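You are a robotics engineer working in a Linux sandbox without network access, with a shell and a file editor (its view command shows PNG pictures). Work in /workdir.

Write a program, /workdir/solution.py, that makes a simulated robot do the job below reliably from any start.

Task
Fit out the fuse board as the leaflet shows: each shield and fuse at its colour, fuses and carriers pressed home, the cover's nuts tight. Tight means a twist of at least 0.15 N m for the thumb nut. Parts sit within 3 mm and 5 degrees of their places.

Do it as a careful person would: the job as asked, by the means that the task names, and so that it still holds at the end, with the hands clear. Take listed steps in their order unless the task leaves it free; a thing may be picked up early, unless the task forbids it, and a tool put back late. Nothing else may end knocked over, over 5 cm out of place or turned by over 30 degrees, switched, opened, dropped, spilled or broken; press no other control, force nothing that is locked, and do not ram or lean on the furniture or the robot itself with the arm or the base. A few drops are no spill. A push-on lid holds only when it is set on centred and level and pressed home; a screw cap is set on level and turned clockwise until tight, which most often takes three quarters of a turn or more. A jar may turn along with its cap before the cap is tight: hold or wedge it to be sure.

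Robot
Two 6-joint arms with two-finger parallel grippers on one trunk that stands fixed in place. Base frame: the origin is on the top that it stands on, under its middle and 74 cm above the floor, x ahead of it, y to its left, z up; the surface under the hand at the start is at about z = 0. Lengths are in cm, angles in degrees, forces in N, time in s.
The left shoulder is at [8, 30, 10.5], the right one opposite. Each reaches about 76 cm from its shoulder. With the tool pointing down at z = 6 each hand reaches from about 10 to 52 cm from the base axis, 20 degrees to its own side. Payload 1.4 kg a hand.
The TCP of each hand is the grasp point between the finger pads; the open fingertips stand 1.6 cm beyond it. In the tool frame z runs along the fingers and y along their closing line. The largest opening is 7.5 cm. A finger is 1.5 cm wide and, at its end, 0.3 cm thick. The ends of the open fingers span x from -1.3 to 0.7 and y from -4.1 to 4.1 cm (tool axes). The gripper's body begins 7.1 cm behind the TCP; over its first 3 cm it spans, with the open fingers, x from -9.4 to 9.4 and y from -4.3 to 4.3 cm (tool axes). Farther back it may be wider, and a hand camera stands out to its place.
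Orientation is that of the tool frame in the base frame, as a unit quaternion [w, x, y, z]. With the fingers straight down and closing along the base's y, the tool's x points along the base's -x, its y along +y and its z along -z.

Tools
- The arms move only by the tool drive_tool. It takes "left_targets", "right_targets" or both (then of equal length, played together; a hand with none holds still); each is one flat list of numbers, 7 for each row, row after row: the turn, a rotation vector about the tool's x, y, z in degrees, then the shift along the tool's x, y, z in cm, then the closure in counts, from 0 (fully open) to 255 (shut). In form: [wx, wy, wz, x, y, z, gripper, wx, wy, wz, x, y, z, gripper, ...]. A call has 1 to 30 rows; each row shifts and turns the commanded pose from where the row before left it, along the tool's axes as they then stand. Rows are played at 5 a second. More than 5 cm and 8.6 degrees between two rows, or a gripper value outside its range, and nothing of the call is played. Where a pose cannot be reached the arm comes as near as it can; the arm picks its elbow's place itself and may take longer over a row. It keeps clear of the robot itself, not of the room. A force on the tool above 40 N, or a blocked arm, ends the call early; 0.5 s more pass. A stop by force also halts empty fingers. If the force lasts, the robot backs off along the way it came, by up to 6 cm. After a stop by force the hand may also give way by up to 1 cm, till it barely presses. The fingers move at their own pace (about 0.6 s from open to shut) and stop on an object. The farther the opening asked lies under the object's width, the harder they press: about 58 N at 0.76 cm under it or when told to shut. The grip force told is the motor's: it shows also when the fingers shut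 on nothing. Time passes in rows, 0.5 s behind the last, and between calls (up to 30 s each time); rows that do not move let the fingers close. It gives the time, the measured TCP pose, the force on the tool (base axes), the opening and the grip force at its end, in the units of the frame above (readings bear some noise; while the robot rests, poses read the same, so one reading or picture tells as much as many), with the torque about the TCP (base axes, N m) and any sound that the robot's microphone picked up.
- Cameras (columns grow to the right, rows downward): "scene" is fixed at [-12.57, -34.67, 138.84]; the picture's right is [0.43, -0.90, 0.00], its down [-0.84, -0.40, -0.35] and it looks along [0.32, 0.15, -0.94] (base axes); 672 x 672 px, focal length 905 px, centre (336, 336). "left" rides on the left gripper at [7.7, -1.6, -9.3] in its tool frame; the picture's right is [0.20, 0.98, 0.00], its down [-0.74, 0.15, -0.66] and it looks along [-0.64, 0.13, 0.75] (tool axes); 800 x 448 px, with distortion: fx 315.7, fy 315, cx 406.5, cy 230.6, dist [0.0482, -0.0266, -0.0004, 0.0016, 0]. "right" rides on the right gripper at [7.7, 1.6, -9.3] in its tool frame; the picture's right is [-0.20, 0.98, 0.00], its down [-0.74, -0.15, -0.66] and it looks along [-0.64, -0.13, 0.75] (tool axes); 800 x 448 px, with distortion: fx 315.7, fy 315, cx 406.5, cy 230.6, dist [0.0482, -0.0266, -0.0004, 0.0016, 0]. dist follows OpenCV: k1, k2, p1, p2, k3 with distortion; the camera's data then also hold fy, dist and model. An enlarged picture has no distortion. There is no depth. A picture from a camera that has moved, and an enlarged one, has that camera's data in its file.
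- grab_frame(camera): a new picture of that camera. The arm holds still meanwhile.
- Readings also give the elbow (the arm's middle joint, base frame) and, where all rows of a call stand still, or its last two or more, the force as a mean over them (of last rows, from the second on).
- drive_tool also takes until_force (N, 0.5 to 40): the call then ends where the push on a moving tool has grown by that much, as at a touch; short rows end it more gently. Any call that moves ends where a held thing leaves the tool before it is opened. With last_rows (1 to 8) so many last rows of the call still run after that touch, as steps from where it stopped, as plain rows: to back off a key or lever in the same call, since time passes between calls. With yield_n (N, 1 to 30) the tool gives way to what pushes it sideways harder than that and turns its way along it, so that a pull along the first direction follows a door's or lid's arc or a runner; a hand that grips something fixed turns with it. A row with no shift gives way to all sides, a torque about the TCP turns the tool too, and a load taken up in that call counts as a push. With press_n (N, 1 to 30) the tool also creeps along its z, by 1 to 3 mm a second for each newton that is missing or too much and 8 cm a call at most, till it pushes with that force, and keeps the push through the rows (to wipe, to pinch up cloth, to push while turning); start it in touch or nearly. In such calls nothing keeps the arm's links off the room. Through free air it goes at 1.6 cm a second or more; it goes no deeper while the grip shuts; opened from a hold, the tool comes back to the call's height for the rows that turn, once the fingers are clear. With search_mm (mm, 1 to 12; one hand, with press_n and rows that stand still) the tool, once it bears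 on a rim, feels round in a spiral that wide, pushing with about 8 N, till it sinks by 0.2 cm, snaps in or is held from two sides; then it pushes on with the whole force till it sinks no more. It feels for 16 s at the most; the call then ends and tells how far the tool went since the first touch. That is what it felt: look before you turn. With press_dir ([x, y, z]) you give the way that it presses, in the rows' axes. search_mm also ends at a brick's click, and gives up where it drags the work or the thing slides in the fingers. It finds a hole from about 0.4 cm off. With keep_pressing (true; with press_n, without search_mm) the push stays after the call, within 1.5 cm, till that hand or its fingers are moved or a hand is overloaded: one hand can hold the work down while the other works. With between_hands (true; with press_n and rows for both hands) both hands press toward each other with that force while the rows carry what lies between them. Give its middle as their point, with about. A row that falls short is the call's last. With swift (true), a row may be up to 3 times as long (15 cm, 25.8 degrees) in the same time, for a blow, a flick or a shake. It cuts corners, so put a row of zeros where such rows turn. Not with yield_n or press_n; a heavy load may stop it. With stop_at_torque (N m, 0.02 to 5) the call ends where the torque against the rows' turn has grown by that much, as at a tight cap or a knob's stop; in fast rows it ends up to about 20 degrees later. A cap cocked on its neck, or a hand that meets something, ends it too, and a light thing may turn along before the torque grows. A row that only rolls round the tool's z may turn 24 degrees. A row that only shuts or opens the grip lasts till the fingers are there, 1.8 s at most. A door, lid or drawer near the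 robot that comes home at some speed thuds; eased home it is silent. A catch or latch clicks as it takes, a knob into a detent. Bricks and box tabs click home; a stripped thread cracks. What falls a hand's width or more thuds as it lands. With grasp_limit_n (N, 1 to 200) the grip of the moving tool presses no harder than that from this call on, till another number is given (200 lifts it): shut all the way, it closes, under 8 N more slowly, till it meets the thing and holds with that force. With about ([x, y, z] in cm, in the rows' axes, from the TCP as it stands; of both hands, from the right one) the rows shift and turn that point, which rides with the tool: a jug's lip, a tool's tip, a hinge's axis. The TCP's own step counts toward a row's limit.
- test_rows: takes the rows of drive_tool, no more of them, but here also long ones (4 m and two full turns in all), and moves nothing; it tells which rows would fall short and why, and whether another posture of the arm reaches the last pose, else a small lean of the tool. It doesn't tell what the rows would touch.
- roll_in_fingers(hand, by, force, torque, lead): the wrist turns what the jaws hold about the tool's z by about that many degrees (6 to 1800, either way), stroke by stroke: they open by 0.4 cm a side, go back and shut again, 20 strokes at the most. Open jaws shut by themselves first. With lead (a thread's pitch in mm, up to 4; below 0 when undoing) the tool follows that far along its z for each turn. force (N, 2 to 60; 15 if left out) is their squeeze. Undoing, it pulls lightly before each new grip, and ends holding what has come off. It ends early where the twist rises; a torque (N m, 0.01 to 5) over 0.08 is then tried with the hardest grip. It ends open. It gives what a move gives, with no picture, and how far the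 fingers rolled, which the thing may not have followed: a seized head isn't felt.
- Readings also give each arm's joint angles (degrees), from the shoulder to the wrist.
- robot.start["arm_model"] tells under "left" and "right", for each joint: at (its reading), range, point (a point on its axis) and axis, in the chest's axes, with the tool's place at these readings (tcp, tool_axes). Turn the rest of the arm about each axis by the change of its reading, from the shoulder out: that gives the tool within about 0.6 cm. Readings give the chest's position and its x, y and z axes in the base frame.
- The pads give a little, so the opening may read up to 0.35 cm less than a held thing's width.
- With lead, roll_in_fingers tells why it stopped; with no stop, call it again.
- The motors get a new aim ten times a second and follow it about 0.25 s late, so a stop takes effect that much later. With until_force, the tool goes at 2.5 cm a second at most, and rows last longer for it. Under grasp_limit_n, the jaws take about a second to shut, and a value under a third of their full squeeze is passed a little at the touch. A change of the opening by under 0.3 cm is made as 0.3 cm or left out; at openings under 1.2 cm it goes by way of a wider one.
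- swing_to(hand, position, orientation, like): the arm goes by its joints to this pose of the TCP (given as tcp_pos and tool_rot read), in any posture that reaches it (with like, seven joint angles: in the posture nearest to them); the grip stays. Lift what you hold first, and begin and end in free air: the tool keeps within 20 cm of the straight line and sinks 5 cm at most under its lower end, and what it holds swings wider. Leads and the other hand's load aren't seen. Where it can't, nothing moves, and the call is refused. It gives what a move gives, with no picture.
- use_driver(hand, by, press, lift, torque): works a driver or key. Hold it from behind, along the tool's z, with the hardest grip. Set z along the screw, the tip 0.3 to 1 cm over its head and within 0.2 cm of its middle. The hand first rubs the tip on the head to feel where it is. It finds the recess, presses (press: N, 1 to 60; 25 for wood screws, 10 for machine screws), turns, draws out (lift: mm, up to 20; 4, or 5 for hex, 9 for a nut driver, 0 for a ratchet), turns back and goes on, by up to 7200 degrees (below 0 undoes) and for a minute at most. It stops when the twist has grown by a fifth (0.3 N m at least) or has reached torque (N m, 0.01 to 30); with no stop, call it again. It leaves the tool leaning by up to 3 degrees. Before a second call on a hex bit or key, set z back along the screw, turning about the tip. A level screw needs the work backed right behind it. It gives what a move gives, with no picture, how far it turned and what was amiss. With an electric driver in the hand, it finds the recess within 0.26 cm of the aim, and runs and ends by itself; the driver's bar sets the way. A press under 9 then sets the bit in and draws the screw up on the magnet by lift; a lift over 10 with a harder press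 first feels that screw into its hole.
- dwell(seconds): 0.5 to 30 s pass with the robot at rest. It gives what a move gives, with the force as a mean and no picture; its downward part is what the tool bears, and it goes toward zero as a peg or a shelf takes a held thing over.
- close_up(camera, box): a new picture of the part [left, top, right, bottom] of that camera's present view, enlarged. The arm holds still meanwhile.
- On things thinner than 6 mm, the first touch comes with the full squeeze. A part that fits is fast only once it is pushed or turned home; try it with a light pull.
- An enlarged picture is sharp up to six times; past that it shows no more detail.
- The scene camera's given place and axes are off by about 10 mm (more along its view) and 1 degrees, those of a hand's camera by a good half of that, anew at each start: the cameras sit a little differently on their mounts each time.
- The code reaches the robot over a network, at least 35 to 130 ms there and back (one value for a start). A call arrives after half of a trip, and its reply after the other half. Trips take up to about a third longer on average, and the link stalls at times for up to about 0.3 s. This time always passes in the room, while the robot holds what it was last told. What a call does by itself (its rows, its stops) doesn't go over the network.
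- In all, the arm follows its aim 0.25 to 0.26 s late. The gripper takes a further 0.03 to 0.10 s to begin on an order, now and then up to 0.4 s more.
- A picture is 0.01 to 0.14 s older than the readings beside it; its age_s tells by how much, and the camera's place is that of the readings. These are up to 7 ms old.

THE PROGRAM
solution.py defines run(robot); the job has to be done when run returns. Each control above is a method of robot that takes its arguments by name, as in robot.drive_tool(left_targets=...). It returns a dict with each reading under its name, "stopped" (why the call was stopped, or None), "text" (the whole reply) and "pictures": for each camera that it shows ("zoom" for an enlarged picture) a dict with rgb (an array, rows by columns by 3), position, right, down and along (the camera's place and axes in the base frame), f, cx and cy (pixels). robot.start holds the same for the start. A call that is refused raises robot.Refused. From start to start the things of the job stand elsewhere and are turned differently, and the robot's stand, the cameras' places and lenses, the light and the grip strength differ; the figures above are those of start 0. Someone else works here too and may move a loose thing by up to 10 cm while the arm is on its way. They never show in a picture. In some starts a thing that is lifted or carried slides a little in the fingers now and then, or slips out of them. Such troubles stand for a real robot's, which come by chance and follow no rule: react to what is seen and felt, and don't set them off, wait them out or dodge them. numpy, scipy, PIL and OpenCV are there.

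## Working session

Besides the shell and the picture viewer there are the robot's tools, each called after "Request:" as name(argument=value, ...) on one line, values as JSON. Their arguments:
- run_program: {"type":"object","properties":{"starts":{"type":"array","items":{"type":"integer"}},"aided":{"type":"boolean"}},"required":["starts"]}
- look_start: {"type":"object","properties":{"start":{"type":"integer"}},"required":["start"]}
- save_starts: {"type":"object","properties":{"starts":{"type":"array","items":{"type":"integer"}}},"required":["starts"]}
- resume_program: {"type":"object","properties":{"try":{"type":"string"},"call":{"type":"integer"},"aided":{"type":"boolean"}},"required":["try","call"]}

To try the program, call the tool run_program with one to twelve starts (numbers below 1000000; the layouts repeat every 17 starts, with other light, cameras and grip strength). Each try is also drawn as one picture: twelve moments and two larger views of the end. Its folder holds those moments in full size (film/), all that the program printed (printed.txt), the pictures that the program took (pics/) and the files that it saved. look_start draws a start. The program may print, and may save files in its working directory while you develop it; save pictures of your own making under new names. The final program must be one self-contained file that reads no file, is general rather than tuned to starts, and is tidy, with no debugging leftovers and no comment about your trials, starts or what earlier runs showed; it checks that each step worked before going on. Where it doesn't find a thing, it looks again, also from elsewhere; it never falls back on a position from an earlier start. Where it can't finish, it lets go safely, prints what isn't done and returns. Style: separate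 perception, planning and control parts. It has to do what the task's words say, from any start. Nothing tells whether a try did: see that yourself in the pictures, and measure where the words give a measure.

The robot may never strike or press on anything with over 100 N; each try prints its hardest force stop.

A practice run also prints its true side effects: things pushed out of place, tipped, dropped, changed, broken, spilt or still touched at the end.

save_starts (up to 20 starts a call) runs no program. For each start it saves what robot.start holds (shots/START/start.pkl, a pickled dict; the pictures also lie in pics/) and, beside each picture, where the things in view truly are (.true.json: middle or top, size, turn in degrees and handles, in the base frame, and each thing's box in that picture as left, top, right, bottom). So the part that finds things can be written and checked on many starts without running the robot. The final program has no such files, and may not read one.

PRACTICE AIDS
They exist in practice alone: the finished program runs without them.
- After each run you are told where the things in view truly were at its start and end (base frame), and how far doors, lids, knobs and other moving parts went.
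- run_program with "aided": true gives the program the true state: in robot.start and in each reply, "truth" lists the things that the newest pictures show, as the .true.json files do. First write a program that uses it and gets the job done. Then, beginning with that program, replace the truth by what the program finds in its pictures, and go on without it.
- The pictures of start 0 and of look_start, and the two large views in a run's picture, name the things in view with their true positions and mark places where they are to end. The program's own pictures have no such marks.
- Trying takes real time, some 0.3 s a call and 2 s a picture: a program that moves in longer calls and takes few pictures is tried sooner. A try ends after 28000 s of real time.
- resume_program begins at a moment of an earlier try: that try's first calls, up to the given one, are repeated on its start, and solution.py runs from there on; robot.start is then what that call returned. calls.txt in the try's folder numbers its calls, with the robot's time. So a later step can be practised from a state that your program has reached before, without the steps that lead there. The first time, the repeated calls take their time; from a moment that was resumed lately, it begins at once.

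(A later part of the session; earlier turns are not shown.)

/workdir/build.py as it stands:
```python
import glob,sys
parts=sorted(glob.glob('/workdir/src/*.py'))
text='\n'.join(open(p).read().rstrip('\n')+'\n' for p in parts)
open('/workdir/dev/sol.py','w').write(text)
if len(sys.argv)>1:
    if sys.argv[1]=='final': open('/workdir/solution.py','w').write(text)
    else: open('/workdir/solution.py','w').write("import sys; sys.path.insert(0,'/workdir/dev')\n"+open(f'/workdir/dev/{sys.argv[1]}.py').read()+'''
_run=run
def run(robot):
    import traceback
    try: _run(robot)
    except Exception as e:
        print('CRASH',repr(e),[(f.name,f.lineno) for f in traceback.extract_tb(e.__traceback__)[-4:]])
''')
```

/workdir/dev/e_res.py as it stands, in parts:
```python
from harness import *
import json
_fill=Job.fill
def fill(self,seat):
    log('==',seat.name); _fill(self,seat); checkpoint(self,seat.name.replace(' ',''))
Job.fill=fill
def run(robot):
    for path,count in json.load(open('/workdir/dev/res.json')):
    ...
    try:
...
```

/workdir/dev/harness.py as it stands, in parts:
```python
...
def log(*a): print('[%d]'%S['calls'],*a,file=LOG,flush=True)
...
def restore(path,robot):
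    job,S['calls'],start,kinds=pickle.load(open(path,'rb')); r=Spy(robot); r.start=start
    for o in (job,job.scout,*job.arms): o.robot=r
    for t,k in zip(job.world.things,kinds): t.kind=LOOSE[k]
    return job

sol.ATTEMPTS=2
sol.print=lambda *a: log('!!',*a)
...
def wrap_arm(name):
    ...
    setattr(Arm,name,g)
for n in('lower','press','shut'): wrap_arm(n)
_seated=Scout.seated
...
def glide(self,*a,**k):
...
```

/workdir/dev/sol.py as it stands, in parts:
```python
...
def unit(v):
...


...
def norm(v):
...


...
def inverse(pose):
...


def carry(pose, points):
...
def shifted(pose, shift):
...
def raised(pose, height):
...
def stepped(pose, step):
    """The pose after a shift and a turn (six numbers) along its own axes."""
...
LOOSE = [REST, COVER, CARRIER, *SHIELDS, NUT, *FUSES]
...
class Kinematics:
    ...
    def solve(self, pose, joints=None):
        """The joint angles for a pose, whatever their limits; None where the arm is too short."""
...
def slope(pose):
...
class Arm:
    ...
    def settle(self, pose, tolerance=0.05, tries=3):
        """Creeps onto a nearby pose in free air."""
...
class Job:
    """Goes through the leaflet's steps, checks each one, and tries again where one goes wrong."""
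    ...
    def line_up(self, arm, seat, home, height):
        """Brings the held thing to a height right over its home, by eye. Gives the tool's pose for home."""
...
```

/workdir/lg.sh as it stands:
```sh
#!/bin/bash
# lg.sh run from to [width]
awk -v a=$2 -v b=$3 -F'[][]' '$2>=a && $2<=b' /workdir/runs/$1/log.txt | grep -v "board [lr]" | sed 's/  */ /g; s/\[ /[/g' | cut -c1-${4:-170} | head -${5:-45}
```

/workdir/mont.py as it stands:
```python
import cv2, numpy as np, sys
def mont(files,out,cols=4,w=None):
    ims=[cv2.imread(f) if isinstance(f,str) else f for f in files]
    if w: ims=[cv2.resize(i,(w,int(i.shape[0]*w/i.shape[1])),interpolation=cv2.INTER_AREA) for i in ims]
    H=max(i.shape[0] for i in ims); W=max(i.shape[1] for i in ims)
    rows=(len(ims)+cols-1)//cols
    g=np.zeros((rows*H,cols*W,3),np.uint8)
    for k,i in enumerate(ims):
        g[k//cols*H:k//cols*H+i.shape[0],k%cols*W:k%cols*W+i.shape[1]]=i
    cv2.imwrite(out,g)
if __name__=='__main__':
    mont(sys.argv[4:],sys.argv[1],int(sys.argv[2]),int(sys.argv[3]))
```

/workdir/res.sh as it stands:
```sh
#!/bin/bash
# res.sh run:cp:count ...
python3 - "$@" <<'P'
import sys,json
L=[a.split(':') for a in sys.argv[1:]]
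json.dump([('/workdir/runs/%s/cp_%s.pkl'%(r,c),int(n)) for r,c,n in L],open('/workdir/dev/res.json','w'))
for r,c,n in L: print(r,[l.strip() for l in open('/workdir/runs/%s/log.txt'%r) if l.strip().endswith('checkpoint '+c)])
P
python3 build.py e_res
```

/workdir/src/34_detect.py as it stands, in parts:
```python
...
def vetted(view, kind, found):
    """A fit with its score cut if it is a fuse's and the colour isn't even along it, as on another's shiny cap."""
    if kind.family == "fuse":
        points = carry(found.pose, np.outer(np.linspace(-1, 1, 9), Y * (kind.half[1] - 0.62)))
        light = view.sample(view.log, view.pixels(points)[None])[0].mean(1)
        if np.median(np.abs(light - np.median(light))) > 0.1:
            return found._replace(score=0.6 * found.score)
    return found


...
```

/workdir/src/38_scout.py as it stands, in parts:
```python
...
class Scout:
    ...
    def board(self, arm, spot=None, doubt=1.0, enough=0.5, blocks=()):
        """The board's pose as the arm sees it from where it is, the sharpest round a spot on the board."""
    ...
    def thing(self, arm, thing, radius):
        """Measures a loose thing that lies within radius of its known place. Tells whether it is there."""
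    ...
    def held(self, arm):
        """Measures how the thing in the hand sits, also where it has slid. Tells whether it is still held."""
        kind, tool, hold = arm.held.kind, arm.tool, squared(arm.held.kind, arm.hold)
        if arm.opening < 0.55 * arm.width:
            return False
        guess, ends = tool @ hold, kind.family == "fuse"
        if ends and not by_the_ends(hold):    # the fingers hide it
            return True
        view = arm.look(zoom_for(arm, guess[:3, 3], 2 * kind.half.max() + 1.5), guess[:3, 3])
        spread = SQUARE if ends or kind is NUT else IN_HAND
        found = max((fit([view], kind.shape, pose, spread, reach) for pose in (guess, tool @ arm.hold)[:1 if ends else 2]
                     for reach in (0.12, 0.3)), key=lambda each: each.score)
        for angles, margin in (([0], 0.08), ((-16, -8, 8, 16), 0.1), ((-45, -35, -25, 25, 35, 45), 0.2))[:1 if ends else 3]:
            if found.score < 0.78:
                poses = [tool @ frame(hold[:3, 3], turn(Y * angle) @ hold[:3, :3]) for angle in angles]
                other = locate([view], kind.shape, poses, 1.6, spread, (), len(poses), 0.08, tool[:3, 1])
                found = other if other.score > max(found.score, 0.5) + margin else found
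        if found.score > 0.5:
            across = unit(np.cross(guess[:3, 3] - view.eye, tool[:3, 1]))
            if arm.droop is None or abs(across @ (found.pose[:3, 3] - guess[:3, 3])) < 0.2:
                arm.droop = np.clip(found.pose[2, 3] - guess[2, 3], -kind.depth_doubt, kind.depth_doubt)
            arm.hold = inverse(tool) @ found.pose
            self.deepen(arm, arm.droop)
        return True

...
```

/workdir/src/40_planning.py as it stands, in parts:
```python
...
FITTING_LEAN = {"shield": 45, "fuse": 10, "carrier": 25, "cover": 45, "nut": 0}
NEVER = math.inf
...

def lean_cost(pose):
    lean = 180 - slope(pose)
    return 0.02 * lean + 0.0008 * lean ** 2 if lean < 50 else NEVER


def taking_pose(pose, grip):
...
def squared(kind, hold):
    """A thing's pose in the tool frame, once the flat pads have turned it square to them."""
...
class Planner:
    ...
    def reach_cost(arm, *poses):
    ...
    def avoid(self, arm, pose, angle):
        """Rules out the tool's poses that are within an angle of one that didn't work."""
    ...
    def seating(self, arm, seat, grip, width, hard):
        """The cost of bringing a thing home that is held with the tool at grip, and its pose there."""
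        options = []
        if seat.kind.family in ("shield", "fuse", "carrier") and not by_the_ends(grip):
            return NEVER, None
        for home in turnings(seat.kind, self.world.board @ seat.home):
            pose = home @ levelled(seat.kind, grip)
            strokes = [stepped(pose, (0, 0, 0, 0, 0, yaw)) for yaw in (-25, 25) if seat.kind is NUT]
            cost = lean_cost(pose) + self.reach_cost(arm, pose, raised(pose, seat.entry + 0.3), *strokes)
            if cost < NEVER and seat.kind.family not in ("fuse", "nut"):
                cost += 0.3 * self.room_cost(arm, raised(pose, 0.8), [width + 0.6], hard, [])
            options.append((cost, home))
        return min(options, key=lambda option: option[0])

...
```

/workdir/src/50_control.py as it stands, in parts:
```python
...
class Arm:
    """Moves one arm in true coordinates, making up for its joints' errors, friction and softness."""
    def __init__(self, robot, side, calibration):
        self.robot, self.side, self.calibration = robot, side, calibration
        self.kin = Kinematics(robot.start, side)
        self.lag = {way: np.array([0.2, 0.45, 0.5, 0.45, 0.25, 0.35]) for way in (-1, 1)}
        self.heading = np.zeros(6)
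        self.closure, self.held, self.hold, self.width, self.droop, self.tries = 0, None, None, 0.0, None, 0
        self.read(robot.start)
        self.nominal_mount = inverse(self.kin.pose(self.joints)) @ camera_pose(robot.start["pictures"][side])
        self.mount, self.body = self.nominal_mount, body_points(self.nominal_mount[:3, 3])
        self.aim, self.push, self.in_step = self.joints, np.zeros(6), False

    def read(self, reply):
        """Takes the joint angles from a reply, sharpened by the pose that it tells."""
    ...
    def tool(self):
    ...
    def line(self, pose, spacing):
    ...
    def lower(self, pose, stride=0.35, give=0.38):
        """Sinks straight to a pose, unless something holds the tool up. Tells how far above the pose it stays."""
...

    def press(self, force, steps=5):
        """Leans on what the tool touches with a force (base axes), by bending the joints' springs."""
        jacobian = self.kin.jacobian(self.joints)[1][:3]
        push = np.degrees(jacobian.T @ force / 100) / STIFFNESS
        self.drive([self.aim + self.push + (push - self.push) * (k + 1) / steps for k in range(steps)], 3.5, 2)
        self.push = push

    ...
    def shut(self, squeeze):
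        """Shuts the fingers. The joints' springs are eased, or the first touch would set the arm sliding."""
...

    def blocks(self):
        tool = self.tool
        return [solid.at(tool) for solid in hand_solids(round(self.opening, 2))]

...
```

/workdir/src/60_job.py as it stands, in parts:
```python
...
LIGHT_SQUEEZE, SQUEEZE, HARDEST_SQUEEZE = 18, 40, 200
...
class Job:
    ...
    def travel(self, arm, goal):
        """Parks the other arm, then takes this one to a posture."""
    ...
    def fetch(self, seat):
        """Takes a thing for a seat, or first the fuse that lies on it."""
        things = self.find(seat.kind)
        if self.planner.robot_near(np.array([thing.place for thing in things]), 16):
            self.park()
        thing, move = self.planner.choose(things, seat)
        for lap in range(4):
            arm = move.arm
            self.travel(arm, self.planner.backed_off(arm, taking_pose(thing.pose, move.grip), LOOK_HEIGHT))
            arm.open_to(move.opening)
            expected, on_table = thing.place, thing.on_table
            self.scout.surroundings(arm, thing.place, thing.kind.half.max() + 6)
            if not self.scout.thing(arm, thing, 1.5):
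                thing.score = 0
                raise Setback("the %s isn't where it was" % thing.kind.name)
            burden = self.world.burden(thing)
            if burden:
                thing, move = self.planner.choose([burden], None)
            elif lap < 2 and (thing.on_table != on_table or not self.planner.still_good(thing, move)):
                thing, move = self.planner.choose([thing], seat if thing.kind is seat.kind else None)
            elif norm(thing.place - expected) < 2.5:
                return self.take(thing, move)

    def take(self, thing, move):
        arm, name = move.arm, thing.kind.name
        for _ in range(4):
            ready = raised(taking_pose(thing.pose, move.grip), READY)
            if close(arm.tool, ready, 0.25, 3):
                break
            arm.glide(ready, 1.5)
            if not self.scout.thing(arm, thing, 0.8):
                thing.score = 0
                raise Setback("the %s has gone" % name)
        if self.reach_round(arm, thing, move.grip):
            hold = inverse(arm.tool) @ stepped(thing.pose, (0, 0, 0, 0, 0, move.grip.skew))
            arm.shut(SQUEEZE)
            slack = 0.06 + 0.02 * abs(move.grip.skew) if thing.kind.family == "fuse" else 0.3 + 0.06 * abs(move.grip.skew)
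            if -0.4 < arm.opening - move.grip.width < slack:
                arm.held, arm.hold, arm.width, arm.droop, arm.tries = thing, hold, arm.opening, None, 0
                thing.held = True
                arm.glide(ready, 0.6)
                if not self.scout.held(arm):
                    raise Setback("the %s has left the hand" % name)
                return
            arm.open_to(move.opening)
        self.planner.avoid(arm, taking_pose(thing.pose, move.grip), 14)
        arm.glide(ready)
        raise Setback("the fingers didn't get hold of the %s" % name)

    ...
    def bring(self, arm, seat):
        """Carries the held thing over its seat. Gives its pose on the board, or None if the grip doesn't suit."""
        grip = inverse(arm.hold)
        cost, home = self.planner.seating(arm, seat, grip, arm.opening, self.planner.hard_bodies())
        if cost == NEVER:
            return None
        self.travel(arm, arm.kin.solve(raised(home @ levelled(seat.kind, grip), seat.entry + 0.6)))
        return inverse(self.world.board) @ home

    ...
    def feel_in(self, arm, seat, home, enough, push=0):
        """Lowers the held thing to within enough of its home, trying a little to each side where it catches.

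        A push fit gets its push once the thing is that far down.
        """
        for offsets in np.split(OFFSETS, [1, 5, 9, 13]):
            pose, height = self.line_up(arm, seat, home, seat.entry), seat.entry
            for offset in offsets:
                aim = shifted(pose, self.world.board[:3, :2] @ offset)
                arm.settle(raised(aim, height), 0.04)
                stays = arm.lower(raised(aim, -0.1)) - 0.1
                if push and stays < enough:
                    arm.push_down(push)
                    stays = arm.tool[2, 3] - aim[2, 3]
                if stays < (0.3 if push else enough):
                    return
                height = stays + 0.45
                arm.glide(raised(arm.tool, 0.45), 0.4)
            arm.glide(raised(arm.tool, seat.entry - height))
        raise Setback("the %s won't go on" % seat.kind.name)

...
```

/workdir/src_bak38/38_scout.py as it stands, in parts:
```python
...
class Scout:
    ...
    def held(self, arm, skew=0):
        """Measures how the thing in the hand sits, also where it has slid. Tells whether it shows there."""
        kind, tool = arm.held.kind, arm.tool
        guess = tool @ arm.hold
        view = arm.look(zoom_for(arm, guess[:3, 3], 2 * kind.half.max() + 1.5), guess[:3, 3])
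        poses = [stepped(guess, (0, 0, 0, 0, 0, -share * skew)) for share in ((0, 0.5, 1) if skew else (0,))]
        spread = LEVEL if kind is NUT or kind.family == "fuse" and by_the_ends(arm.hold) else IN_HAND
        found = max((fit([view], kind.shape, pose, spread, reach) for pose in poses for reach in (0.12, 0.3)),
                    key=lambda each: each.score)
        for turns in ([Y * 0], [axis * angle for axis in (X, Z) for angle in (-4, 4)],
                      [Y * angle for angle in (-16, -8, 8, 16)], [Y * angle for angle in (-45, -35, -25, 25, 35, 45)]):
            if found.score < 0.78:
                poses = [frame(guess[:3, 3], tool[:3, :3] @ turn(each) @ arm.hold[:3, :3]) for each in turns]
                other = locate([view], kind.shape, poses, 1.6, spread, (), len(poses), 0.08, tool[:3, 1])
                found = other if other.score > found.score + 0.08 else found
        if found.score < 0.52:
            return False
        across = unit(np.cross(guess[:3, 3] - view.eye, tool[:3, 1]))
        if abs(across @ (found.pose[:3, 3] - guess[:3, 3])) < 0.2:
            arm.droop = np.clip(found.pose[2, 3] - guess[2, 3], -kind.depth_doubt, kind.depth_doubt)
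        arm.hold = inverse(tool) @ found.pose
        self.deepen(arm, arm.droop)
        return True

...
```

```bash
cd /workdir && ./lg.sh 051_start74 500 600 200 40; ./lg.sh 052_start76 596 650 200 40
```

```text
[515] == green fuse
[515] choose green fuse [30.31 9.63 1.39] left cost 0.5 open 3.3 skew 0 lean 0 relay
[521] observe 0.3s 
[522] thing l 0.92 [26.28 14.85 1.12] slope 0.8 yaw 89.0 rest -> [26.3 14.84 1.11] 0 89 0.92
[523] thing l 0.89 [30.47 9.51 1.13] slope 20.3 yaw 82.2 green fuse -> [30.35 9.5 1.39] 20 82 0.89
[525] thing l 0.95 [26.34 14.76 1.1 ] slope 0.6 yaw 88.9 rest -> [26.36 14.75 1.11] 0 89 0.95
[526] thing l 0.90 [30.53 9.42 1.17] slope 20.1 yaw 81.8 green fuse -> [30.7 9.28 1.91] 54 88 0.75
[526] !! Trying again: the left arm can't reach along a line
[527] choose green fuse [30.7 9.28 1.91] left cost 0.5 open 3.3 skew 0 lean 1 relay
[530] observe 0.2s 
[531] thing l 0.89 [26.24 14.95 1.06] slope 0.2 yaw 88.8 rest -> [26.25 14.95 1.07] 0 89 0.89
[532] thing l 0.91 [30.4 9.54 1.09] slope 20.4 yaw 82.2 green fuse -> [30.28 9.51 1.39] 20 82 0.91
[532] choose green fuse [30.28 9.51 1.39] left cost 0.8 open 3.3 skew 0 lean 0 relay
[535] observe 0.3s 
[536] thing l 0.93 [26.26 14.76 1.13] slope 0.6 yaw 88.9 rest -> [26.27 14.75 1.13] 0 89 0.93
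[537] thing l 0.89 [30.44 9.42 1.15] slope 20.2 yaw 82.1 green fuse -> [30.33 9.4 1.39] 20 82 0.89
[539] thing l 0.95 [26.34 14.71 1.12] slope 0.5 yaw 88.8 rest -> [26.36 14.7 1.12] 0 89 0.95
[540] thing l 0.89 [30.51 9.35 1.21] slope 20.0 yaw 82.1 green fuse -> [30.33 9.4 1.39] 20 82 0.89
[540] !! Trying again: the green fuse has gone
[540] !! Stopped the green fuse couldn't be fitted
[596] == red fuse
[600] choose red fuse [23.88 27.98 1.21] left cost 1.8 open 2.9 skew 0 lean 1 relay
[603] observe 0.3s 
[604] thing l 0.89 [22.02 19.44 1.12] slope 0.3 yaw 63.6 rest -> [22.03 19.43 1.13] 0 64 0.89
[605] thing l 0.91 [24.1 27.88 0.96] slope 26.8 yaw 149.7 red fuse -> [24.12 28. 1.22] 27 150 0.91
[608] thing l 0.86 [22.05 19.39 1.17] slope 0.3 yaw 63.7 rest -> [22.04 19.39 1.17] 0 64 0.86
[609] thing l 0.93 [24.11 27.86 1.05] slope 22.7 yaw 150.1 red fuse -> [24.12 28. 1.22] 27 150 0.91
[609] !! Trying again: the red fuse has gone
[611] observe 1.8s red fuse [24.1, 27.9, 1.0] 0.77
[612] observe 2.1s 
[613] observe 1.2s 
[614] observe 0.3s 
[616] choose red fuse [24.09 27.93 0.94] left cost 2.8 open 2.9 skew 0 lean 2 relay
[619] observe 0.4s 
[620] thing l 0.83 [21.93 19.32 1.13] slope 0.8 yaw 63.7 rest -> [21.93 19.32 1.14] 0 64 0.83
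[621] thing l 0.89 [24.02 27.83 1.21] slope 26.3 yaw 150.7 red fuse -> [24.02 27.83 1.21] 26 151 0.89
[623] thing l 0.85 [21.84 19.22 1.19] slope 0.5 yaw 63.6 rest -> [21.84 19.22 1.18] 0 64 0.85
[624] thing l 0.89 [23.95 27.73 1.26] slope 26.8 yaw 150.7 red fuse -> [23.95 27.74 1.22] 27 151 0.89
[626] shut z 2.63 F [-0.66 0.41 -0.44] w 1.15
[637] observe 0.1s 
[643] lower 0.83 z 2.07 F [0. 0.5 4.6] w 1.15
[645] !! Stopped the red fuse couldn't be fitted
```

```bash
cd /workdir && ./lg.sh 046_start69 975 1040 180 40; echo; ./lg.sh 046_start69 1120 1200 180 40
```

```text
[982] press z 9.64 F [1.24 0.72 20.72] w 0.0
[983] press z 9.45 F [0.36 0.82 24.72] w 0.0
[984] press z 9.87 F [0.15 1.01 3.94] w 0.0
[989] seated r 0.94 [32.37 -15.39 6.74] slope 0.3 yaw -90.8 
[989] >> seated carrier [0. 0.03 -0.01 0.41 -0.31 -0.31] [([32.5, -14.9, 6.8], 90.0, 0, [5.2, 8.4])]
[989] checkpoint whitecarrier
[989] == blue carrier t 0
[992] choose carrier [28.2 -49.91 1.59] right cost 0.1 open 6.2 skew 0 lean 0 direct
[995] observe 0.2s 
[996] thing r 0.97 [28.63 -50.64 1.8 ] slope 1.0 yaw 51.8 
[998] thing r 0.96 [28.62 -50.6 1.71] slope 0.8 yaw 51.7 
[1001] shut z 3.39 F [-0.73 0.13 0.06] w 4.6
[1003] held r 0.93 [28.55 -50.45 3.69] slope 1.0 yaw 51.8 grip [-0.06 -0.02 1.77 -0.05 -0.94 0.01] w 4.58
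[1008] .. drive_tool sound: None stopped: stopped in row 4 (right hand): the held thing left the tool; the commanded pose is now the measured one [0.1, -0.1, -0.6] [0.3, 0.0, 2.3]
[1008] !! Trying again: the right arm stopped: stopped in row 4 (right hand): the held thing left the tool; the commanded pose is now the measured one
[1015] choose carrier [18.36 -34.19 1.59] right cost 0.1 open 6.2 skew 0 lean 0 direct
[1018] observe 0.2s 
[1019] thing r 0.97 [18.78 -34.75 1.9 ] slope 0.6 yaw 41.6 
[1022] thing r 0.96 [18.73 -34.66 1.79] slope 0.4 yaw 41.8 
[1026] shut z 3.54 F [-0.34 0.27 -0.17] w 4.6
[1028] held r 0.92 [18.62 -34.61 3.71] slope 0.8 yaw 42.0 grip [-0.01 -0.01 1.83 0.28 -0.68 0.34] w 4.60
[1034] held r 0.71 [32.32 -18.9 10.82] slope 1.8 yaw -90.9 grip [0.05 -0.04 1.77 -0.16 -0.06 0.15] w 4.60
[1040] held r 0.72 [32.26 -18.76 9.99] slope 0.2 yaw -90.5 grip [0.04 -0.04 1.78 -0.03 -0.19 0.27] w 4.60

[1120] press z 8.45 F [-0.02 0.31 5.43] w 4.6
[1128] press z 9.51 F [0.62 1.64 20.29] w 0.0
[1129] press z 9.22 F [0.64 0.94 24.48] w 0.0
[1130] press z 9.85 F [-0.12 -0.41 5.85] w 0.0
[1135] seated r 0.85 [32.24 -22.11 6.78] slope 1.3 yaw 90.0 
[1135] >> seated carrier [0. -0.01 0.04 -0.65 0.92 0.54] [([32.5, -21.7, 6.8], 90.0, 0, [5.2, 8.4])]
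[1135] checkpoint redcarrier
[1135] == green carrier t 0
[1146] observe 4.2s carrier [36.5, -47.9, 1.6] 0.87
[1146] choose carrier [36.48 -47.9 1.59] right cost 0.3 open 6.2 skew 0 lean 0 direct
[1149] observe 0.7s 
[1150] thing r 0.80 [36.64 -48.24 1.49] slope 2.3 yaw -15.8 
[1152] thing r 0.74 [36.51 -48.11 1.68] slope 0.8 yaw -15.3 
[1154] thing r 0.60 [36.52 -48.11 1.71] slope 0.7 yaw -15.4 
[1154] !! Trying again: the carrier has gone
[1156] observe 0.7s carrier [36.7, -48.2, 1.6] 0.74
[1157] observe 0.1s 
[1158] observe 0.6s 
[1159] observe 0.8s 
[1159] choose carrier [36.65 -48.18 1.59] right cost 0.3 open 6.2 skew 0 lean 0 direct
[1162] observe 0.7s cover [45.9, -55.4, 2.6] 0.73
[1163] thing r 0.77 [36.68 -48.31 1.25] slope 0.8 yaw -15.5 
[1165] thing r 0.74 [36.51 -48.12 1.7 ] slope 0.7 yaw -15.3 
[1167] thing r 0.74 [36.5 -48.09 1.71] slope 0.6 yaw -15.4 
[1169] thing r 0.74 [36.54 -48.1 1.67] slope 0.8 yaw -15.2 
[1173] shut z 3.51 F [1.01 -1.09 0.38] w 4.55
[1175] held r 0.86 [36.62 -47.97 3.49] slope 0.7 yaw -15.6 grip [-0.12 -0.03 2.1 -0.4 -0.36 -0.13] w 4.55
[1181] held r 0.76 [32.16 -25.49 10.56] slope 1.1 yaw -90.2 grip [-0.17 -0. 2.1 -0.02 -1.25 0.11] w 4.55
[1187] held r 0.76 [32.14 -26.85 9.87] slope 44.9 yaw -90.8 grip [-0.2 0.01 2.12 0.31 -1.75 0.27] w 4.55
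[1197] lower 2.68 z 11.47 F [0.9 0.4 7.2] w 4.55
```

```bash
cd /workdir && pick(){ ls runs/$1/dbg/* | awk -F/ -v a=$2 -v b=$3 '{split($4,x,"_"); if(x[1]>=a && x[1]<=b) print}'; }; cat > pick.sh <<'E'
#!/bin/bash
ls /workdir/runs/$1/dbg/* | grep -E "${4:-.}" | awk -F/ -v a=$2 -v b=$3 '{split($NF,x,"_"); if(x[1]+0>=a && x[1]+0<=b) print}'
E
chmod +x pick.sh; python3 mont.py v/a.png 3 520 $(./pick.sh 046_start69 996 1003) $(./pick.sh 046_start69 1019 1019) $(./pick.sh 046_start69 1149 1154) $(./pick.sh 046_start69 1175 1175); grep -n "left the tool" runs/*/log.txt | grep "\.\." | cut -c1-60
```

```text
runs/019_start30/log.txt:55:[376]    .. drive_tool sound: No
runs/027_start30/log.txt:29:[906]    .. drive_tool sound: No
runs/033_start30/log.txt:3:[977]    .. drive_tool sound: Non
runs/038_start43/log.txt:435:[1582]    .. drive_tool sound: 
runs/044_start71/log.txt:443:[1369]    .. drive_tool sound: 
runs/046_start69/log.txt:308:[1008]    .. drive_tool sound: 
```

View /workdir/v/a.png

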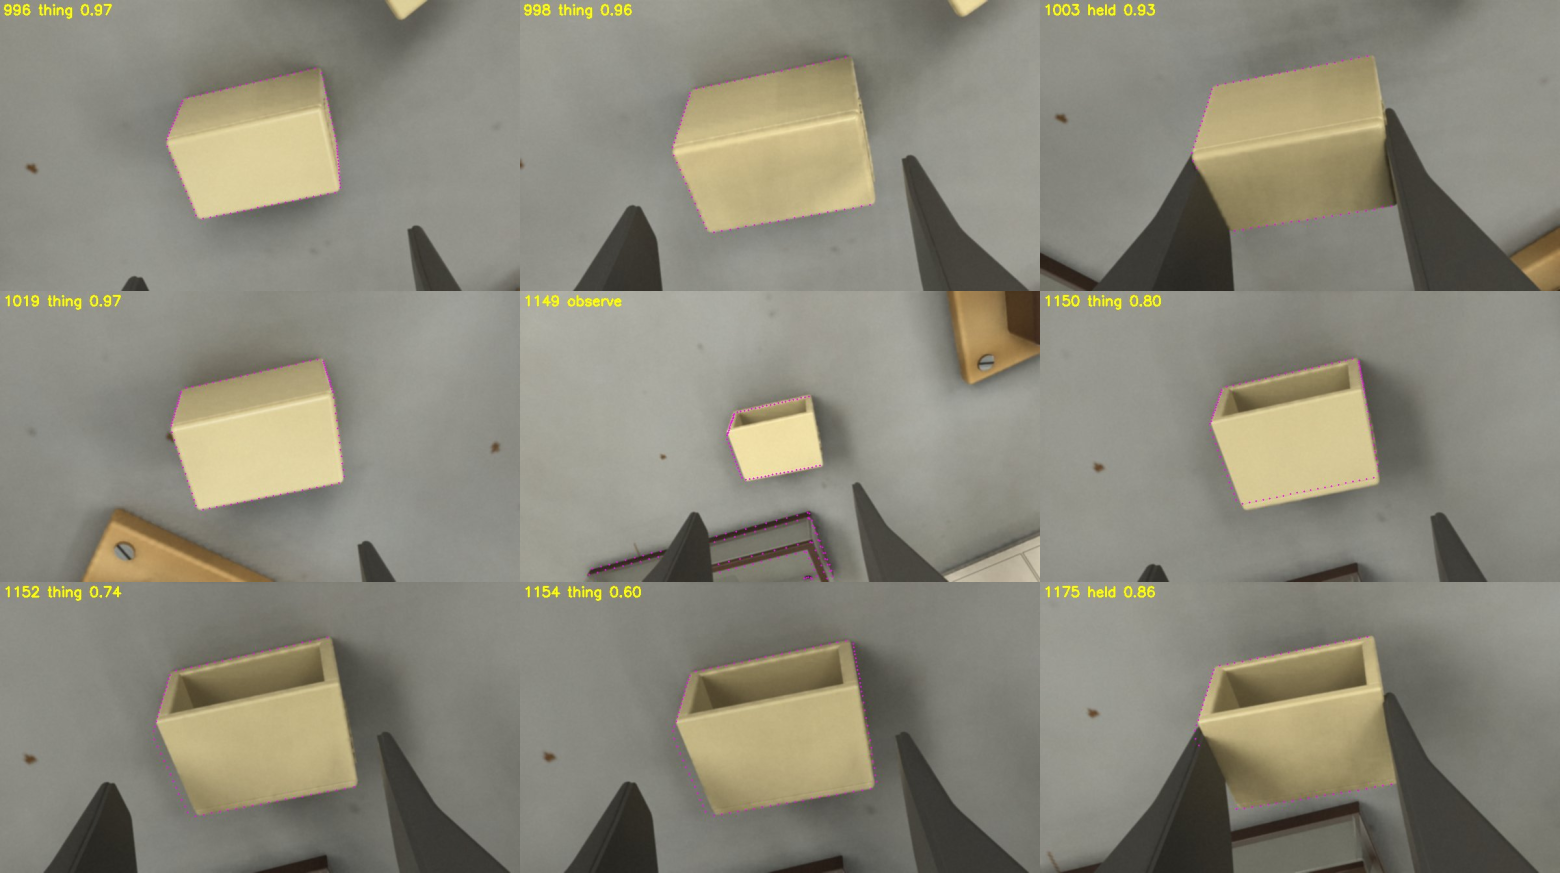

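```bash
cd /workdir && python3 - <<'E'
import re,glob
for r in ['041_start56','042_start51','042_start56','043_start60','043_start62','044_start71','044_start74','044_start82','044_start83','046_start69','046_start74','046_start76','046_start83']:
    cur=None;out=[]
    for l in open(f'runs/{r}/log.txt'):
        m=re.search(r'== (.*?)( t \d+)?$',l)
        if m: cur=[m.group(1),[]]; out.append(cur)
        m=re.search(r'lower (-?[\d.]+) z ([\d.]+)',l)
        if m and cur and float(m.group(2))>4 and 'fuse' not in cur[0]: cur[1].append('%.1f'%float(m.group(1)))
    print(r[4:],'; '.join('%s %s'%(n.replace(' shield','S').replace(' carrier','C'),','.join(v[:14])) for n,v in out if len(v)>(2 if 'nut' in n else 1)))
E
```

```text
start56 
start51 cover 0.4,0.5,0.5,0.5,0.5,0.5,1.9,0.5,0.5,0.5,1.9,1.9,1.9,0.6
start56 greenS 3.0,3.1,3.1,3.1,3.0,0.1; whiteC 0.9,0.8; cover 1.4,0.1Traceback (most recent call last):
  File "<stdin>", line 4, in <module>
FileNotFoundError: [Errno 2] No such file or directory: 'runs/043_start60/log.txt'
```

```bash
cd /workdir && cat > catches.py <<'E'
import re,glob,sys
for r in sys.argv[1:]:
    cur=None;out=[]
    for l in open(f'runs/{r}/log.txt'):
        m=re.search(r'== (.*?)( t \d+)?$',l)
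        if m: cur=[m.group(1),[]]; out.append(cur)
        m=re.search(r'lower (-?[\d.]+) z ([\d.]+)',l)
        if m and cur and float(m.group(2))>4 and 'fuse' not in cur[0]: cur[1].append('%.1f'%float(m.group(1)))
    print(r[4:],'; '.join('%s %s'%(n.replace(' shield','S').replace(' carrier','C'),','.join(v[:22])) for n,v in out if len(v)>(2 if 'nut' in n else 1)))
E
python3 catches.py 040_start44 040_start48 040_start51 044_start71 044_start74 044_start82 044_start83 046_start69 046_start74 046_start76 046_start83 038_start38 038_start42 038_start43
```

```text
start44 
start48 blueS 1.8,0.2; greenS 3.2,3.1,0.1
start51 blueS 2.8,2.9,2.9,2.9,2.7,2.8,2.6,2.8,2.6,1.8,1.8,1.8,1.8,2.8,2.7,2.8,2.7,1.8,1.9,2.7,2.8,2.7; redS 2.1,2.9,2.8,2.0,2.1,3.0,2.8,2.1,2.1,2.9,2.9,2.9,2.1,2.9,2.8,2.9,3.1,2.9,2.9,0.1
start71 
start74 greenS 3.0,0.1
start82 greenC 1.7,1.7,1.9,1.9,1.9,1.7,2.0,1.7,1.9,0.5
start83 
start69 greenS 2.9,3.1,3.1,3.0,3.0,3.0,3.1,3.1,3.1,3.0,3.0,2.9,2.9,3.1,3.1,3.1,3.1,3.1,3.1,3.0,3.1,0.1; greenC 2.7,2.8,2.8,2.8,2.8,2.7,2.7,2.7,2.7,2.8,2.8,2.8,2.8,2.8,2.8,2.8,2.8,2.8,2.8,2.8,2.7,2.8
start74 
start76 greenS 3.7,3.0,3.1,3.0,2.9,3.1,0.1
start83 whiteS 1.9,0.1; redS 1.8,0.1; greenC 3.0,3.1,3.1,3.1,3.0,3.0,3.0,2.9,3.0,2.4,2.4,2.9,2.4,2.9,2.9,2.9,3.0,2.2,2.8,2.9,2.9,2.9
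start38 
start42 
start43 greenS 3.1,0.1; greenC 2.3,0.8
```

```bash
cd /workdir && cp -r src src_bak52 && python3 - <<'E'
import sys
sys.path.insert(0,'/workdir/dev'); from ed import *
sub('src/34_detect.py',"""        points = carry(found.pose, np.outer(np.linspace(-1, 1, 9), Y * (kind.half[1] - 0.62)))
""","""        front = unit(carry(inverse(found.pose), view.eye) * (1, 0, 1)) * kind.half[0]
        points = carry(found.pose, front + np.outer(np.linspace(-1, 1, 9), Y * (kind.half[1] - 0.62)))
""")
sub('src/60_job.py',"""            elif norm(thing.place - expected) < 2.5:
                return self.take(thing, move)
""","""            elif norm(thing.place - expected) < 2.5:
                try:
                    return self.take(thing, move)
                except Setback:
                    self.planner.avoid(arm, taking_pose(thing.pose, move.grip), 14)
                    raise
""")
sub('src/60_job.py',"""            hold = inverse(arm.tool) @ stepped(thing.pose, (0, 0, 0, 0, 0, move.grip.skew))
            arm.shut(SQUEEZE)
            slack = 0.06 + 0.02 * abs(move.grip.skew) if thing.kind.family == "fuse" else 0.3 + 0.06 * abs(move.grip.skew)
            if -0.4 < arm.opening - move.grip.width < slack:
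                arm.held, arm.hold, arm.width, arm.droop, arm.tries = thing, hold, arm.opening, None, 0
                thing.held = True
""","""            tool, skew = arm.tool, move.grip.skew
            arm.shut(SQUEEZE)
            excess = arm.opening - move.grip.width
            if -0.4 < excess < (0.06 + 0.02 * abs(skew) if thing.kind.family == "fuse" else 0.3 + 0.06 * abs(skew)):
                askew = bool(skew) and excess > 0.15
                arm.take_hold(thing, inverse(tool) @ stepped(thing.pose, (0, 0, 0, 0, 0, 0 if askew else skew)), askew)
""")
sub('src/60_job.py',"""        self.planner.avoid(arm, taking_pose(thing.pose, move.grip), 14)
        arm.glide(ready)
""","""        arm.glide(ready)
""")
sub('src/60_job.py',"""        if cost == NEVER:
            return None
        self.travel(arm, arm.kin.solve(raised""","""        if cost == NEVER or arm.askew:
            return None
        self.travel(arm, arm.kin.solve(raised""")
sub('src/50_control.py',"""        self.closure, self.held, self.hold, self.width, self.droop, self.tries = 0, None, None, 0.0, None, 0
        self.read(robot.start)
""","""        self.closure = 0
        self.read(robot.start)
        self.take_hold(None, None)
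""")
sub('src/50_control.py',"""    def blocks(self):""","""    def take_hold(self, thing, hold, askew=False):
        \"\"\"Notes what the fingers have shut on, its pose in the tool frame, and whether it is jammed askew.\"\"\"
        self.held, self.hold, self.askew = thing, hold, askew
        self.width, self.droop, self.tries = self.opening, None, 0
        if thing:
            thing.held = True

    def blocks(self):""")
sub('src/50_control.py',"""    def press(self, force, steps=5):""","""    def rub(self, way):
        \"\"\"Slides what has caught to and fro under a light push. Tells whether it has sunk in.\"\"\"
        start = self.tool
        for aside in (0, 0.12, 0.24, 0.36, 0.12, -0.06, -0.18, -0.3, -0.42):
            self.follow([self.line(shifted(start, way * aside - Z * 0.5), 2)[-1]], 0.07)
            if self.tool[2, 3] < start[2, 3] - 0.25:
                return True
        return False

    def press(self, force, steps=5):""")
sub('src/38_scout.py',"""        kind, tool, hold = arm.held.kind, arm.tool, squared(arm.held.kind, arm.hold)
""","""        kind, tool = arm.held.kind, arm.tool
        hold = arm.hold if arm.askew else squared(kind, arm.hold)
""")
sub('src/40_planning.py',"""            cost = lean_cost(pose) + self.reach_cost(arm, pose, raised(pose, seat.entry + 0.3), *strokes)
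""","""            cost = lean_cost(pose, FITTING_LEAN[seat.kind.family] + 12)
            cost += self.reach_cost(arm, pose, raised(pose, seat.entry + 0.3), *strokes)
""")
sub('src/40_planning.py',"""def lean_cost(pose):
    lean = 180 - slope(pose)
    return 0.02 * lean + 0.0008 * lean ** 2 if lean < 50 else NEVER
""","""def lean_cost(pose, most=50):
    lean = 180 - slope(pose)
    return 0.02 * lean + 0.0008 * lean ** 2 if lean < min(most, 50) else NEVER
""")
sub('src/60_job.py',"""                stays = arm.lower(raised(aim, -0.1)) - 0.1
                if push""","""                stays = arm.lower(raised(aim, -0.1)) - 0.1
                if stays > 1.5 and offset is offsets[0] and arm.rub(self.world.board[:3, 0]):
                    aim = shifted(aim, (arm.tool - aim)[:3, 3] * (1, 1, 0))
                    stays = arm.lower(raised(aim, -0.1)) - 0.1
                if push""")
sub('src/60_job.py',"""            for offset in offsets:
                aim =""","""            for count, offset in enumerate(offsets):
                aim =""")
sub('src/60_job.py',"offset is offsets[0]","count == 0")
sub('dev/harness.py',"""    for t,k in zip(job.world.things,kinds): t.kind=LOOSE[k]
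""","""    for t,k in zip(job.world.things,kinds): t.kind=LOOSE[k]
    for a in job.arms: a.__dict__.setdefault('askew',False)
""")
sub('dev/harness.py',"for n in('lower','press','shut'): wrap_arm(n)","""for n in('lower','press','shut','rub'): wrap_arm(n)
_follow=Arm.follow
def follow(self,path,pace=3.5,*a,**k):
    _follow(self,path,pace,*a,**k)
    if pace==0.07: log('      step',self.tool[:3,3],self.force)
Arm.follow=follow""")
E
python3 lint.py; sed -i 's/^sol.ATTEMPTS=2/sol.ATTEMPTS=6/' dev/harness.py; ./res.sh 046_start69:redshield:1 046_start76:redshield:1 046_start74:redfuse:1
```

```text
046_start69 ['[267] checkpoint redshield']
046_start76 ['[216] checkpoint redshield']
046_start74 ['[515] checkpoint redfuse']
```

Request:
resume_program(try="046_start69", call=267, aided=true)

```text
start 69: the program ran to its end; ended at 387 s after 55 calls; force stops 0; side effects: none; picture: runs/053_start69/film.png
truly, at the start (base frame, cm): white fuse shield middle [42.6, 10.2, 0.5], turned -86.0 degrees; blue fuse shield middle [34.9, -2.0, 0.5], turned 43.0 degrees; red fuse shield middle [50.5, 12.5, 0.5], turned -61.0 degrees; green fuse shield middle [33.3, 6.9, 0.5], turned -78.0 degrees; fuse cover middle [46.2, -58.4, 2.6], turned 81.0 degrees; white cartridge fuse middle [41.5, 3.0, 0.3], turned -107.0 degrees; blue cartridge fuse middle [13.8, -1.8, 0.5], turned 152.0 degrees; red cartridge fuse middle [34.3, 15.0, 0.6], turned -24.0 degrees; green cartridge fuse middle [17.9, 7.2, 0.8], turned 84.0 degrees; fuse carrier middle [19.4, -34.0, 1.6], turned -138.0 degrees; fuse carrier middle [22.1, -51.1, 1.6], turned 168.0 degrees; fuse carrier middle [29.5, -49.5, 1.6], turned -128.0 degrees; fuse carrier middle [14.8, -59.7, 1.6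], turned -39.0 degrees; thumb nut middle [42.1, 26.5, 0.7], turned 63.0 degrees; thumb nut middle [10.6, 14.1, 0.7], turned 119.0 degrees; fuse board leaflet middle [62.6, -23.6, 13.3], turned -80.0 degrees
truly, at the end (base frame, cm): white fuse shield middle [32.5, -14.8, 4.7], turned -90.0 degrees; blue fuse shield middle [32.4, -18.3, 4.7], turned 90.0 degrees; red fuse shield middle [32.5, -21.7, 4.7], turned 90.0 degrees; green fuse shield middle [32.6, -25.1, 4.7], turned -90.0 degrees; fuse cover middle [46.2, -58.4, 2.6], turned 81.0 degrees; white cartridge fuse middle [41.5, 3.0, 0.3], turned -107.0 degrees; blue cartridge fuse middle [13.8, -1.8, 0.5], turned 152.0 degrees; red cartridge fuse middle [34.3, 15.0, 0.6], turned -24.0 degrees; green cartridge fuse middle [17.9, 7.2, 0.8], turned 84.0 degrees; fuse carrier middle [22.1, -51.1, 1.6], turned 168.0 degrees; fuse carrier middle [29.5, -49.5, 1.6], turned -128.0 degrees; fuse carrier middle [14.8, -59.7, 1.6], turned -39.0 degrees; thumb nut middle [42.1, 26.5, 0.7], turned 63.0 degrees; thumb nut middle [10.6, 14.1, 0.7], turned 119.0 degrees
[]
```

Request:
resume_program(try="046_start76", call=216, aided=true)

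```text
start 76: the program ran to its end; ended at 307 s after 45 calls; force stops 0; side effects: none; picture: runs/054_start76/film.png
truly, at the start (base frame, cm): white fuse shield middle [37.3, 28.9, 0.5], turned -93.0 degrees; blue fuse shield middle [34.8, 17.7, 0.5], turned -4.0 degrees; red fuse shield middle [48.9, 38.5, 0.5], turned 80.0 degrees; green fuse shield middle [44.0, 24.8, 0.5], turned -176.0 degrees; fuse cover middle [30.5, -33.4, 2.6], turned -88.0 degrees; white cartridge fuse middle [18.2, 32.3, 0.3], turned -171.0 degrees; blue cartridge fuse middle [16.4, 13.0, 1.1], turned -45.0 degrees; red cartridge fuse middle [24.0, 28.3, 1.2], turned -30.0 degrees; green cartridge fuse middle [32.3, 23.5, 0.8], turned -107.0 degrees; fuse carrier middle [18.9, -11.2, 1.6], turned -116.0 degrees; fuse carrier middle [21.2, -18.1, 1.6], turned 180.0 degrees; fuse carrier middle [22.1, -36.4, 1.6], turned -126.0 degrees; fuse carrier middle [14.5, -45.6, 1.6], turned -7.0 degrees; thumb nut middle [33.6, 51.0, 0.7], turned 85.0 degrees; fuse rest middle [21.8, 19.7, 1.2], turned -117.0 degrees; fuse board leaflet middle [57.4, -3.7, 13.3], turned -82.0 degrees
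truly, at the end (base frame, cm): white fuse shield middle [32.5, 5.1, 4.7], turned 90.0 degrees; blue fuse shield middle [32.5, 1.8, 4.7], turned -90.0 degrees; red fuse shield middle [32.4, -1.8, 4.7], turned -90.0 degrees; green fuse shield middle [32.5, -5.1, 4.7], turned 90.0 degrees; fuse cover middle [30.5, -33.4, 2.6], turned -88.0 degrees; white cartridge fuse middle [18.2, 32.3, 0.3], turned -171.0 degrees; blue cartridge fuse middle [16.4, 13.0, 1.1], turned -45.0 degrees; red cartridge fuse middle [24.0, 28.3, 1.2], turned -30.0 degrees; green cartridge fuse middle [32.3, 23.5, 0.8], turned -107.0 degrees; fuse carrier middle [18.9, -11.2, 1.6], turned -116.0 degrees; fuse carrier middle [21.2, -18.1, 1.6], turned 180.0 degrees; fuse carrier middle [22.1, -36.4, 1.6], turned -126.0 degrees; thumb nut middle [33.6, 51.0, 0.7], turned 85.0 degrees; thumb nut middle [14.0, 35.6, 0.7], turned 23.0 degrees; fuse rest middle [21.8, 19.7, 1.2], turned -117.0 degrees
[]
```

Request:
resume_program(try="046_start74", call=515, aided=true)

```text
start 74: the program ran to its end; ended at 701 s after 115 calls; force stops 0; side effects: none; picture: runs/055_start74/film.png
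truly, at the start (base frame, cm): white fuse shield middle [50.1, 15.2, 0.5], turned -68.0 degrees; blue fuse shield middle [44.6, 1.8, 0.5], turned -57.0 degrees; red fuse shield middle [48.4, 21.8, 0.5], turned -75.0 degrees; green fuse shield middle [37.2, 11.3, 0.5], turned -101.0 degrees; fuse cover middle [36.7, -43.3, 2.6], turned 91.0 degrees; white cartridge fuse middle [14.0, -1.4, 0.3], turned -25.0 degrees; blue cartridge fuse middle [21.0, -4.9, 0.5], turned -61.0 degrees; red cartridge fuse middle [31.1, 14.2, 0.6], turned 95.0 degrees; green cartridge fuse middle [30.2, 9.7, 1.4], turned -96.0 degrees; fuse carrier middle [19.4, -11.3, 1.6], turned 149.0 degrees; fuse carrier middle [20.9, -35.2, 1.6], turned 37.0 degrees; fuse carrier middle [12.7, -48.5, 1.6], turned 27.0 degrees; thumb nut middle [29.7, 27.1, 0.7], turned 83.0 degrees; thumb nut middle [17.2, 30.2, 0.7], turned -15.0 degrees; fuse rest middle [26.0, 15.0, 1.2], turned -90.0 degrees; fuse board leaflet middle [59.5, -16.8, 13.3], turned -90.0 degrees
truly, at the end (base frame, cm): white fuse shield middle [32.5, -4.9, 4.7], turned -90.0 degrees; blue fuse shield middle [32.5, -8.3, 4.7], turned -90.0 degrees; red fuse shield middle [32.5, -11.6, 4.7], turned -90.0 degrees; green fuse shield middle [32.4, -15.1, 4.7], turned -90.0 degrees; fuse cover middle [36.7, -43.3, 2.6], turned 91.0 degrees; white cartridge fuse middle [32.5, -4.9, 6.5], turned 90.0 degrees; blue cartridge fuse middle [32.5, -8.3, 6.7], turned -90.0 degrees; red cartridge fuse middle [32.5, -11.7, 6.8], turned 90.0 degrees; green cartridge fuse middle [32.5, -15.1, 7.0], turned -90.0 degrees; fuse carrier middle [19.4, -11.3, 1.6], turned 149.0 degrees; fuse carrier middle [20.9, -35.2, 1.6], turned 37.0 degrees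; fuse carrier middle [27.4, -43.0, 1.6], turned -35.0 degrees; fuse carrier middle [12.7, -48.5, 1.6], turned 27.0 degrees; thumb nut middle [29.7, 27.1, 0.7], turned 83.0 degrees; thumb nut middle [17.2, 30.2, 0.7], turned -15.0 degrees; fuse rest middle [26.0, 15.0, 1.2], turned -90.0 degrees
[]
```

```bash
cd /workdir && ./lg.sh 053_start69 290 600 150 60; ./lg.sh 054_start76 240 600 150 50; ./lg.sh 055_start74 500 700 150 50 | grep -E "!!|>>|choose"
```

```text
[291] held r 0.95 [31.78 -25.47 9.13] slope 0.3 yaw 89.2 grip [-0.26 0. 1.22 0.36 -9.37 -0.17] w 5.20
[297] held r 0.94 [31.79 -25.58 8.5 ] slope 0.4 yaw 89.2 grip [-0.26 0. 1.21 0.49 -9.42 -0.08] w 5.20
[315] lower 0.09 z 5.91 F [0.3 0.4 0.8] w 5.2
[320] seated r 0.91 [31.88 -25.57 4.75] slope 0.3 yaw 89.3 
[320] >> seated green shield [0. -0.03 0.04 0.08 0.03 0.2 ] [([32.6, -25.1, 4.7], -90.0, 0, [4.2, 5.2])]
[320] checkpoint greenshield
[240] held l 0.94 [32.63 -5.4 8.58] slope 0.2 yaw -89.9 grip [-0.27 0.01 1.26 0.38 -9.91 0.01] w 5.22
[254] lower 0.12 z 6.02 F [2.1 -1.6 0.1] w 5.22
[259] seated l 0.85 [32.61 -5.4 4.7 ] slope 1.5 yaw -89.7 
[259] >> seated green shield [-0. -0.04 -0.04 1.21 -0.95 0.1 ] [([32.5, -5.1, 4.7], 90.0, 0, [4.2, 5.2])]
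[259] checkpoint greenshield
[515] choose green fuse [30.31 9.63 1.39] left cost 0.5 open 3.3 skew 0 lean 0 relay
[553] choose green fuse [17.92 -0.48 0.83] right cost 0.0 open 5.1 skew 0 lean 0 direct
[613] >> seated green fuse [-0. -0.08 0.09 -4.24 0. 2.95] [([32.5, -15.1, 7.1], -90.0, 2, [6.2, 7.9])]
[628] >> seated green fuse [-0. -0.08 0. -3.37 0. 2.22] [([32.5, -15.1, 7.0], -90.0, 0, [6.2, 7.8])]
```

```bash
cd /workdir && cat > dev/e_22.py <<'E'
from e_res import *
import e_res
def put(self,arm,seat,home):
    for off in (0.12,-0.12,0.2,-0.2,0.3,-0.3,0.08,-0.08):
        pose=self.line_up(arm,seat,home,seat.entry); aim=shifted(pose,self.world.board[:3,0]*off)
        arm.settle(raised(aim,seat.entry),0.04); stays=arm.lower(raised(aim,2.0))+2
        r=None
        if stays>2.5:
            r=arm.rub(self.world.board[:3,0]); at=(arm.tool-pose)[:3,3]@self.world.board[:3,:3]
            if r:
                aim=shifted(aim,(arm.tool-aim)[:3,3]*(1,1,0)); r=arm.lower(raised(aim,-0.1))-0.1
            log('!! off',off,'stays %.2f'%stays,r,at)
        else: log('!! off',off,'free')
        arm.glide(raised(arm.tool,pose[2,3]+seat.entry-arm.tool[2,3]),0.5)
    raise SystemError
Job.put_shield=put
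run=e_res.run
E
python3 build.py e_22
```

```text
(no output)
```

Request:
resume_program(try="046_start69", call=267, aided=true)

```text
start 69: the program ran to its end; ended at 572 s after 241 calls; force stops 0; side effects: fuse shield is still touched; picture: runs/056_start69/film.png
truly, at the start (base frame, cm): white fuse shield middle [42.6, 10.2, 0.5], turned -86.0 degrees; blue fuse shield middle [34.9, -2.0, 0.5], turned 43.0 degrees; red fuse shield middle [50.5, 12.5, 0.5], turned -61.0 degrees; green fuse shield middle [33.3, 6.9, 0.5], turned -78.0 degrees; fuse cover middle [46.2, -58.4, 2.6], turned 81.0 degrees; white cartridge fuse middle [41.5, 3.0, 0.3], turned -107.0 degrees; blue cartridge fuse middle [13.8, -1.8, 0.5], turned 152.0 degrees; red cartridge fuse middle [34.3, 15.0, 0.6], turned -24.0 degrees; green cartridge fuse middle [17.9, 7.2, 0.8], turned 84.0 degrees; fuse carrier middle [19.4, -34.0, 1.6], turned -138.0 degrees; fuse carrier middle [22.1, -51.1, 1.6], turned 168.0 degrees; fuse carrier middle [29.5, -49.5, 1.6], turned -128.0 degrees; fuse carrier middle [14.8, -59.7, 1.6], turned -39.0 degrees; thumb nut middle [42.1, 26.5, 0.7], turned 63.0 degrees; thumb nut middle [10.6, 14.1, 0.7], turned 119.0 degrees; fuse board leaflet middle [62.6, -23.6, 13.3], turned -80.0 degrees
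truly, at the end (base frame, cm): white fuse shield middle [32.5, -14.8, 4.7], turned -90.0 degrees; blue fuse shield middle [32.4, -18.3, 4.7], turned 90.0 degrees; red fuse shield middle [32.5, -21.7, 4.7], turned 90.0 degrees; green fuse shield middle [32.5, -24.9, 8.5], turned 90.0 degrees; fuse cover middle [46.2, -58.4, 2.6], turned 81.0 degrees; white cartridge fuse middle [41.5, 3.0, 0.3], turned -107.0 degrees; blue cartridge fuse middle [13.8, -1.8, 0.5], turned 152.0 degrees; red cartridge fuse middle [34.3, 15.0, 0.6], turned -24.0 degrees; green cartridge fuse middle [17.9, 7.2, 0.8], turned 84.0 degrees; fuse carrier middle [19.4, -34.0, 1.6], turned -138.0 degrees; fuse carrier middle [22.1, -51.1, 1.6], turned 168.0 degrees; fuse carrier middle [29.5, -49.5, 1.6], turned -128.0 degrees; fuse carrier middle [14.8, -59.7, 1.6], turned -39.0 degrees; thumb nut middle [42.1, 26.5, 0.7], turned 63.0 degrees; thumb nut middle [10.6, 14.1, 0.7], turned 119.0 degrees; fuse board leaflet middle [62.6, -23.6, 13.3], turned -80.0 degrees
CRASH SystemError() [('run', 15), ('fill', 5), ('fill', 2432), ('put', 16)]
```

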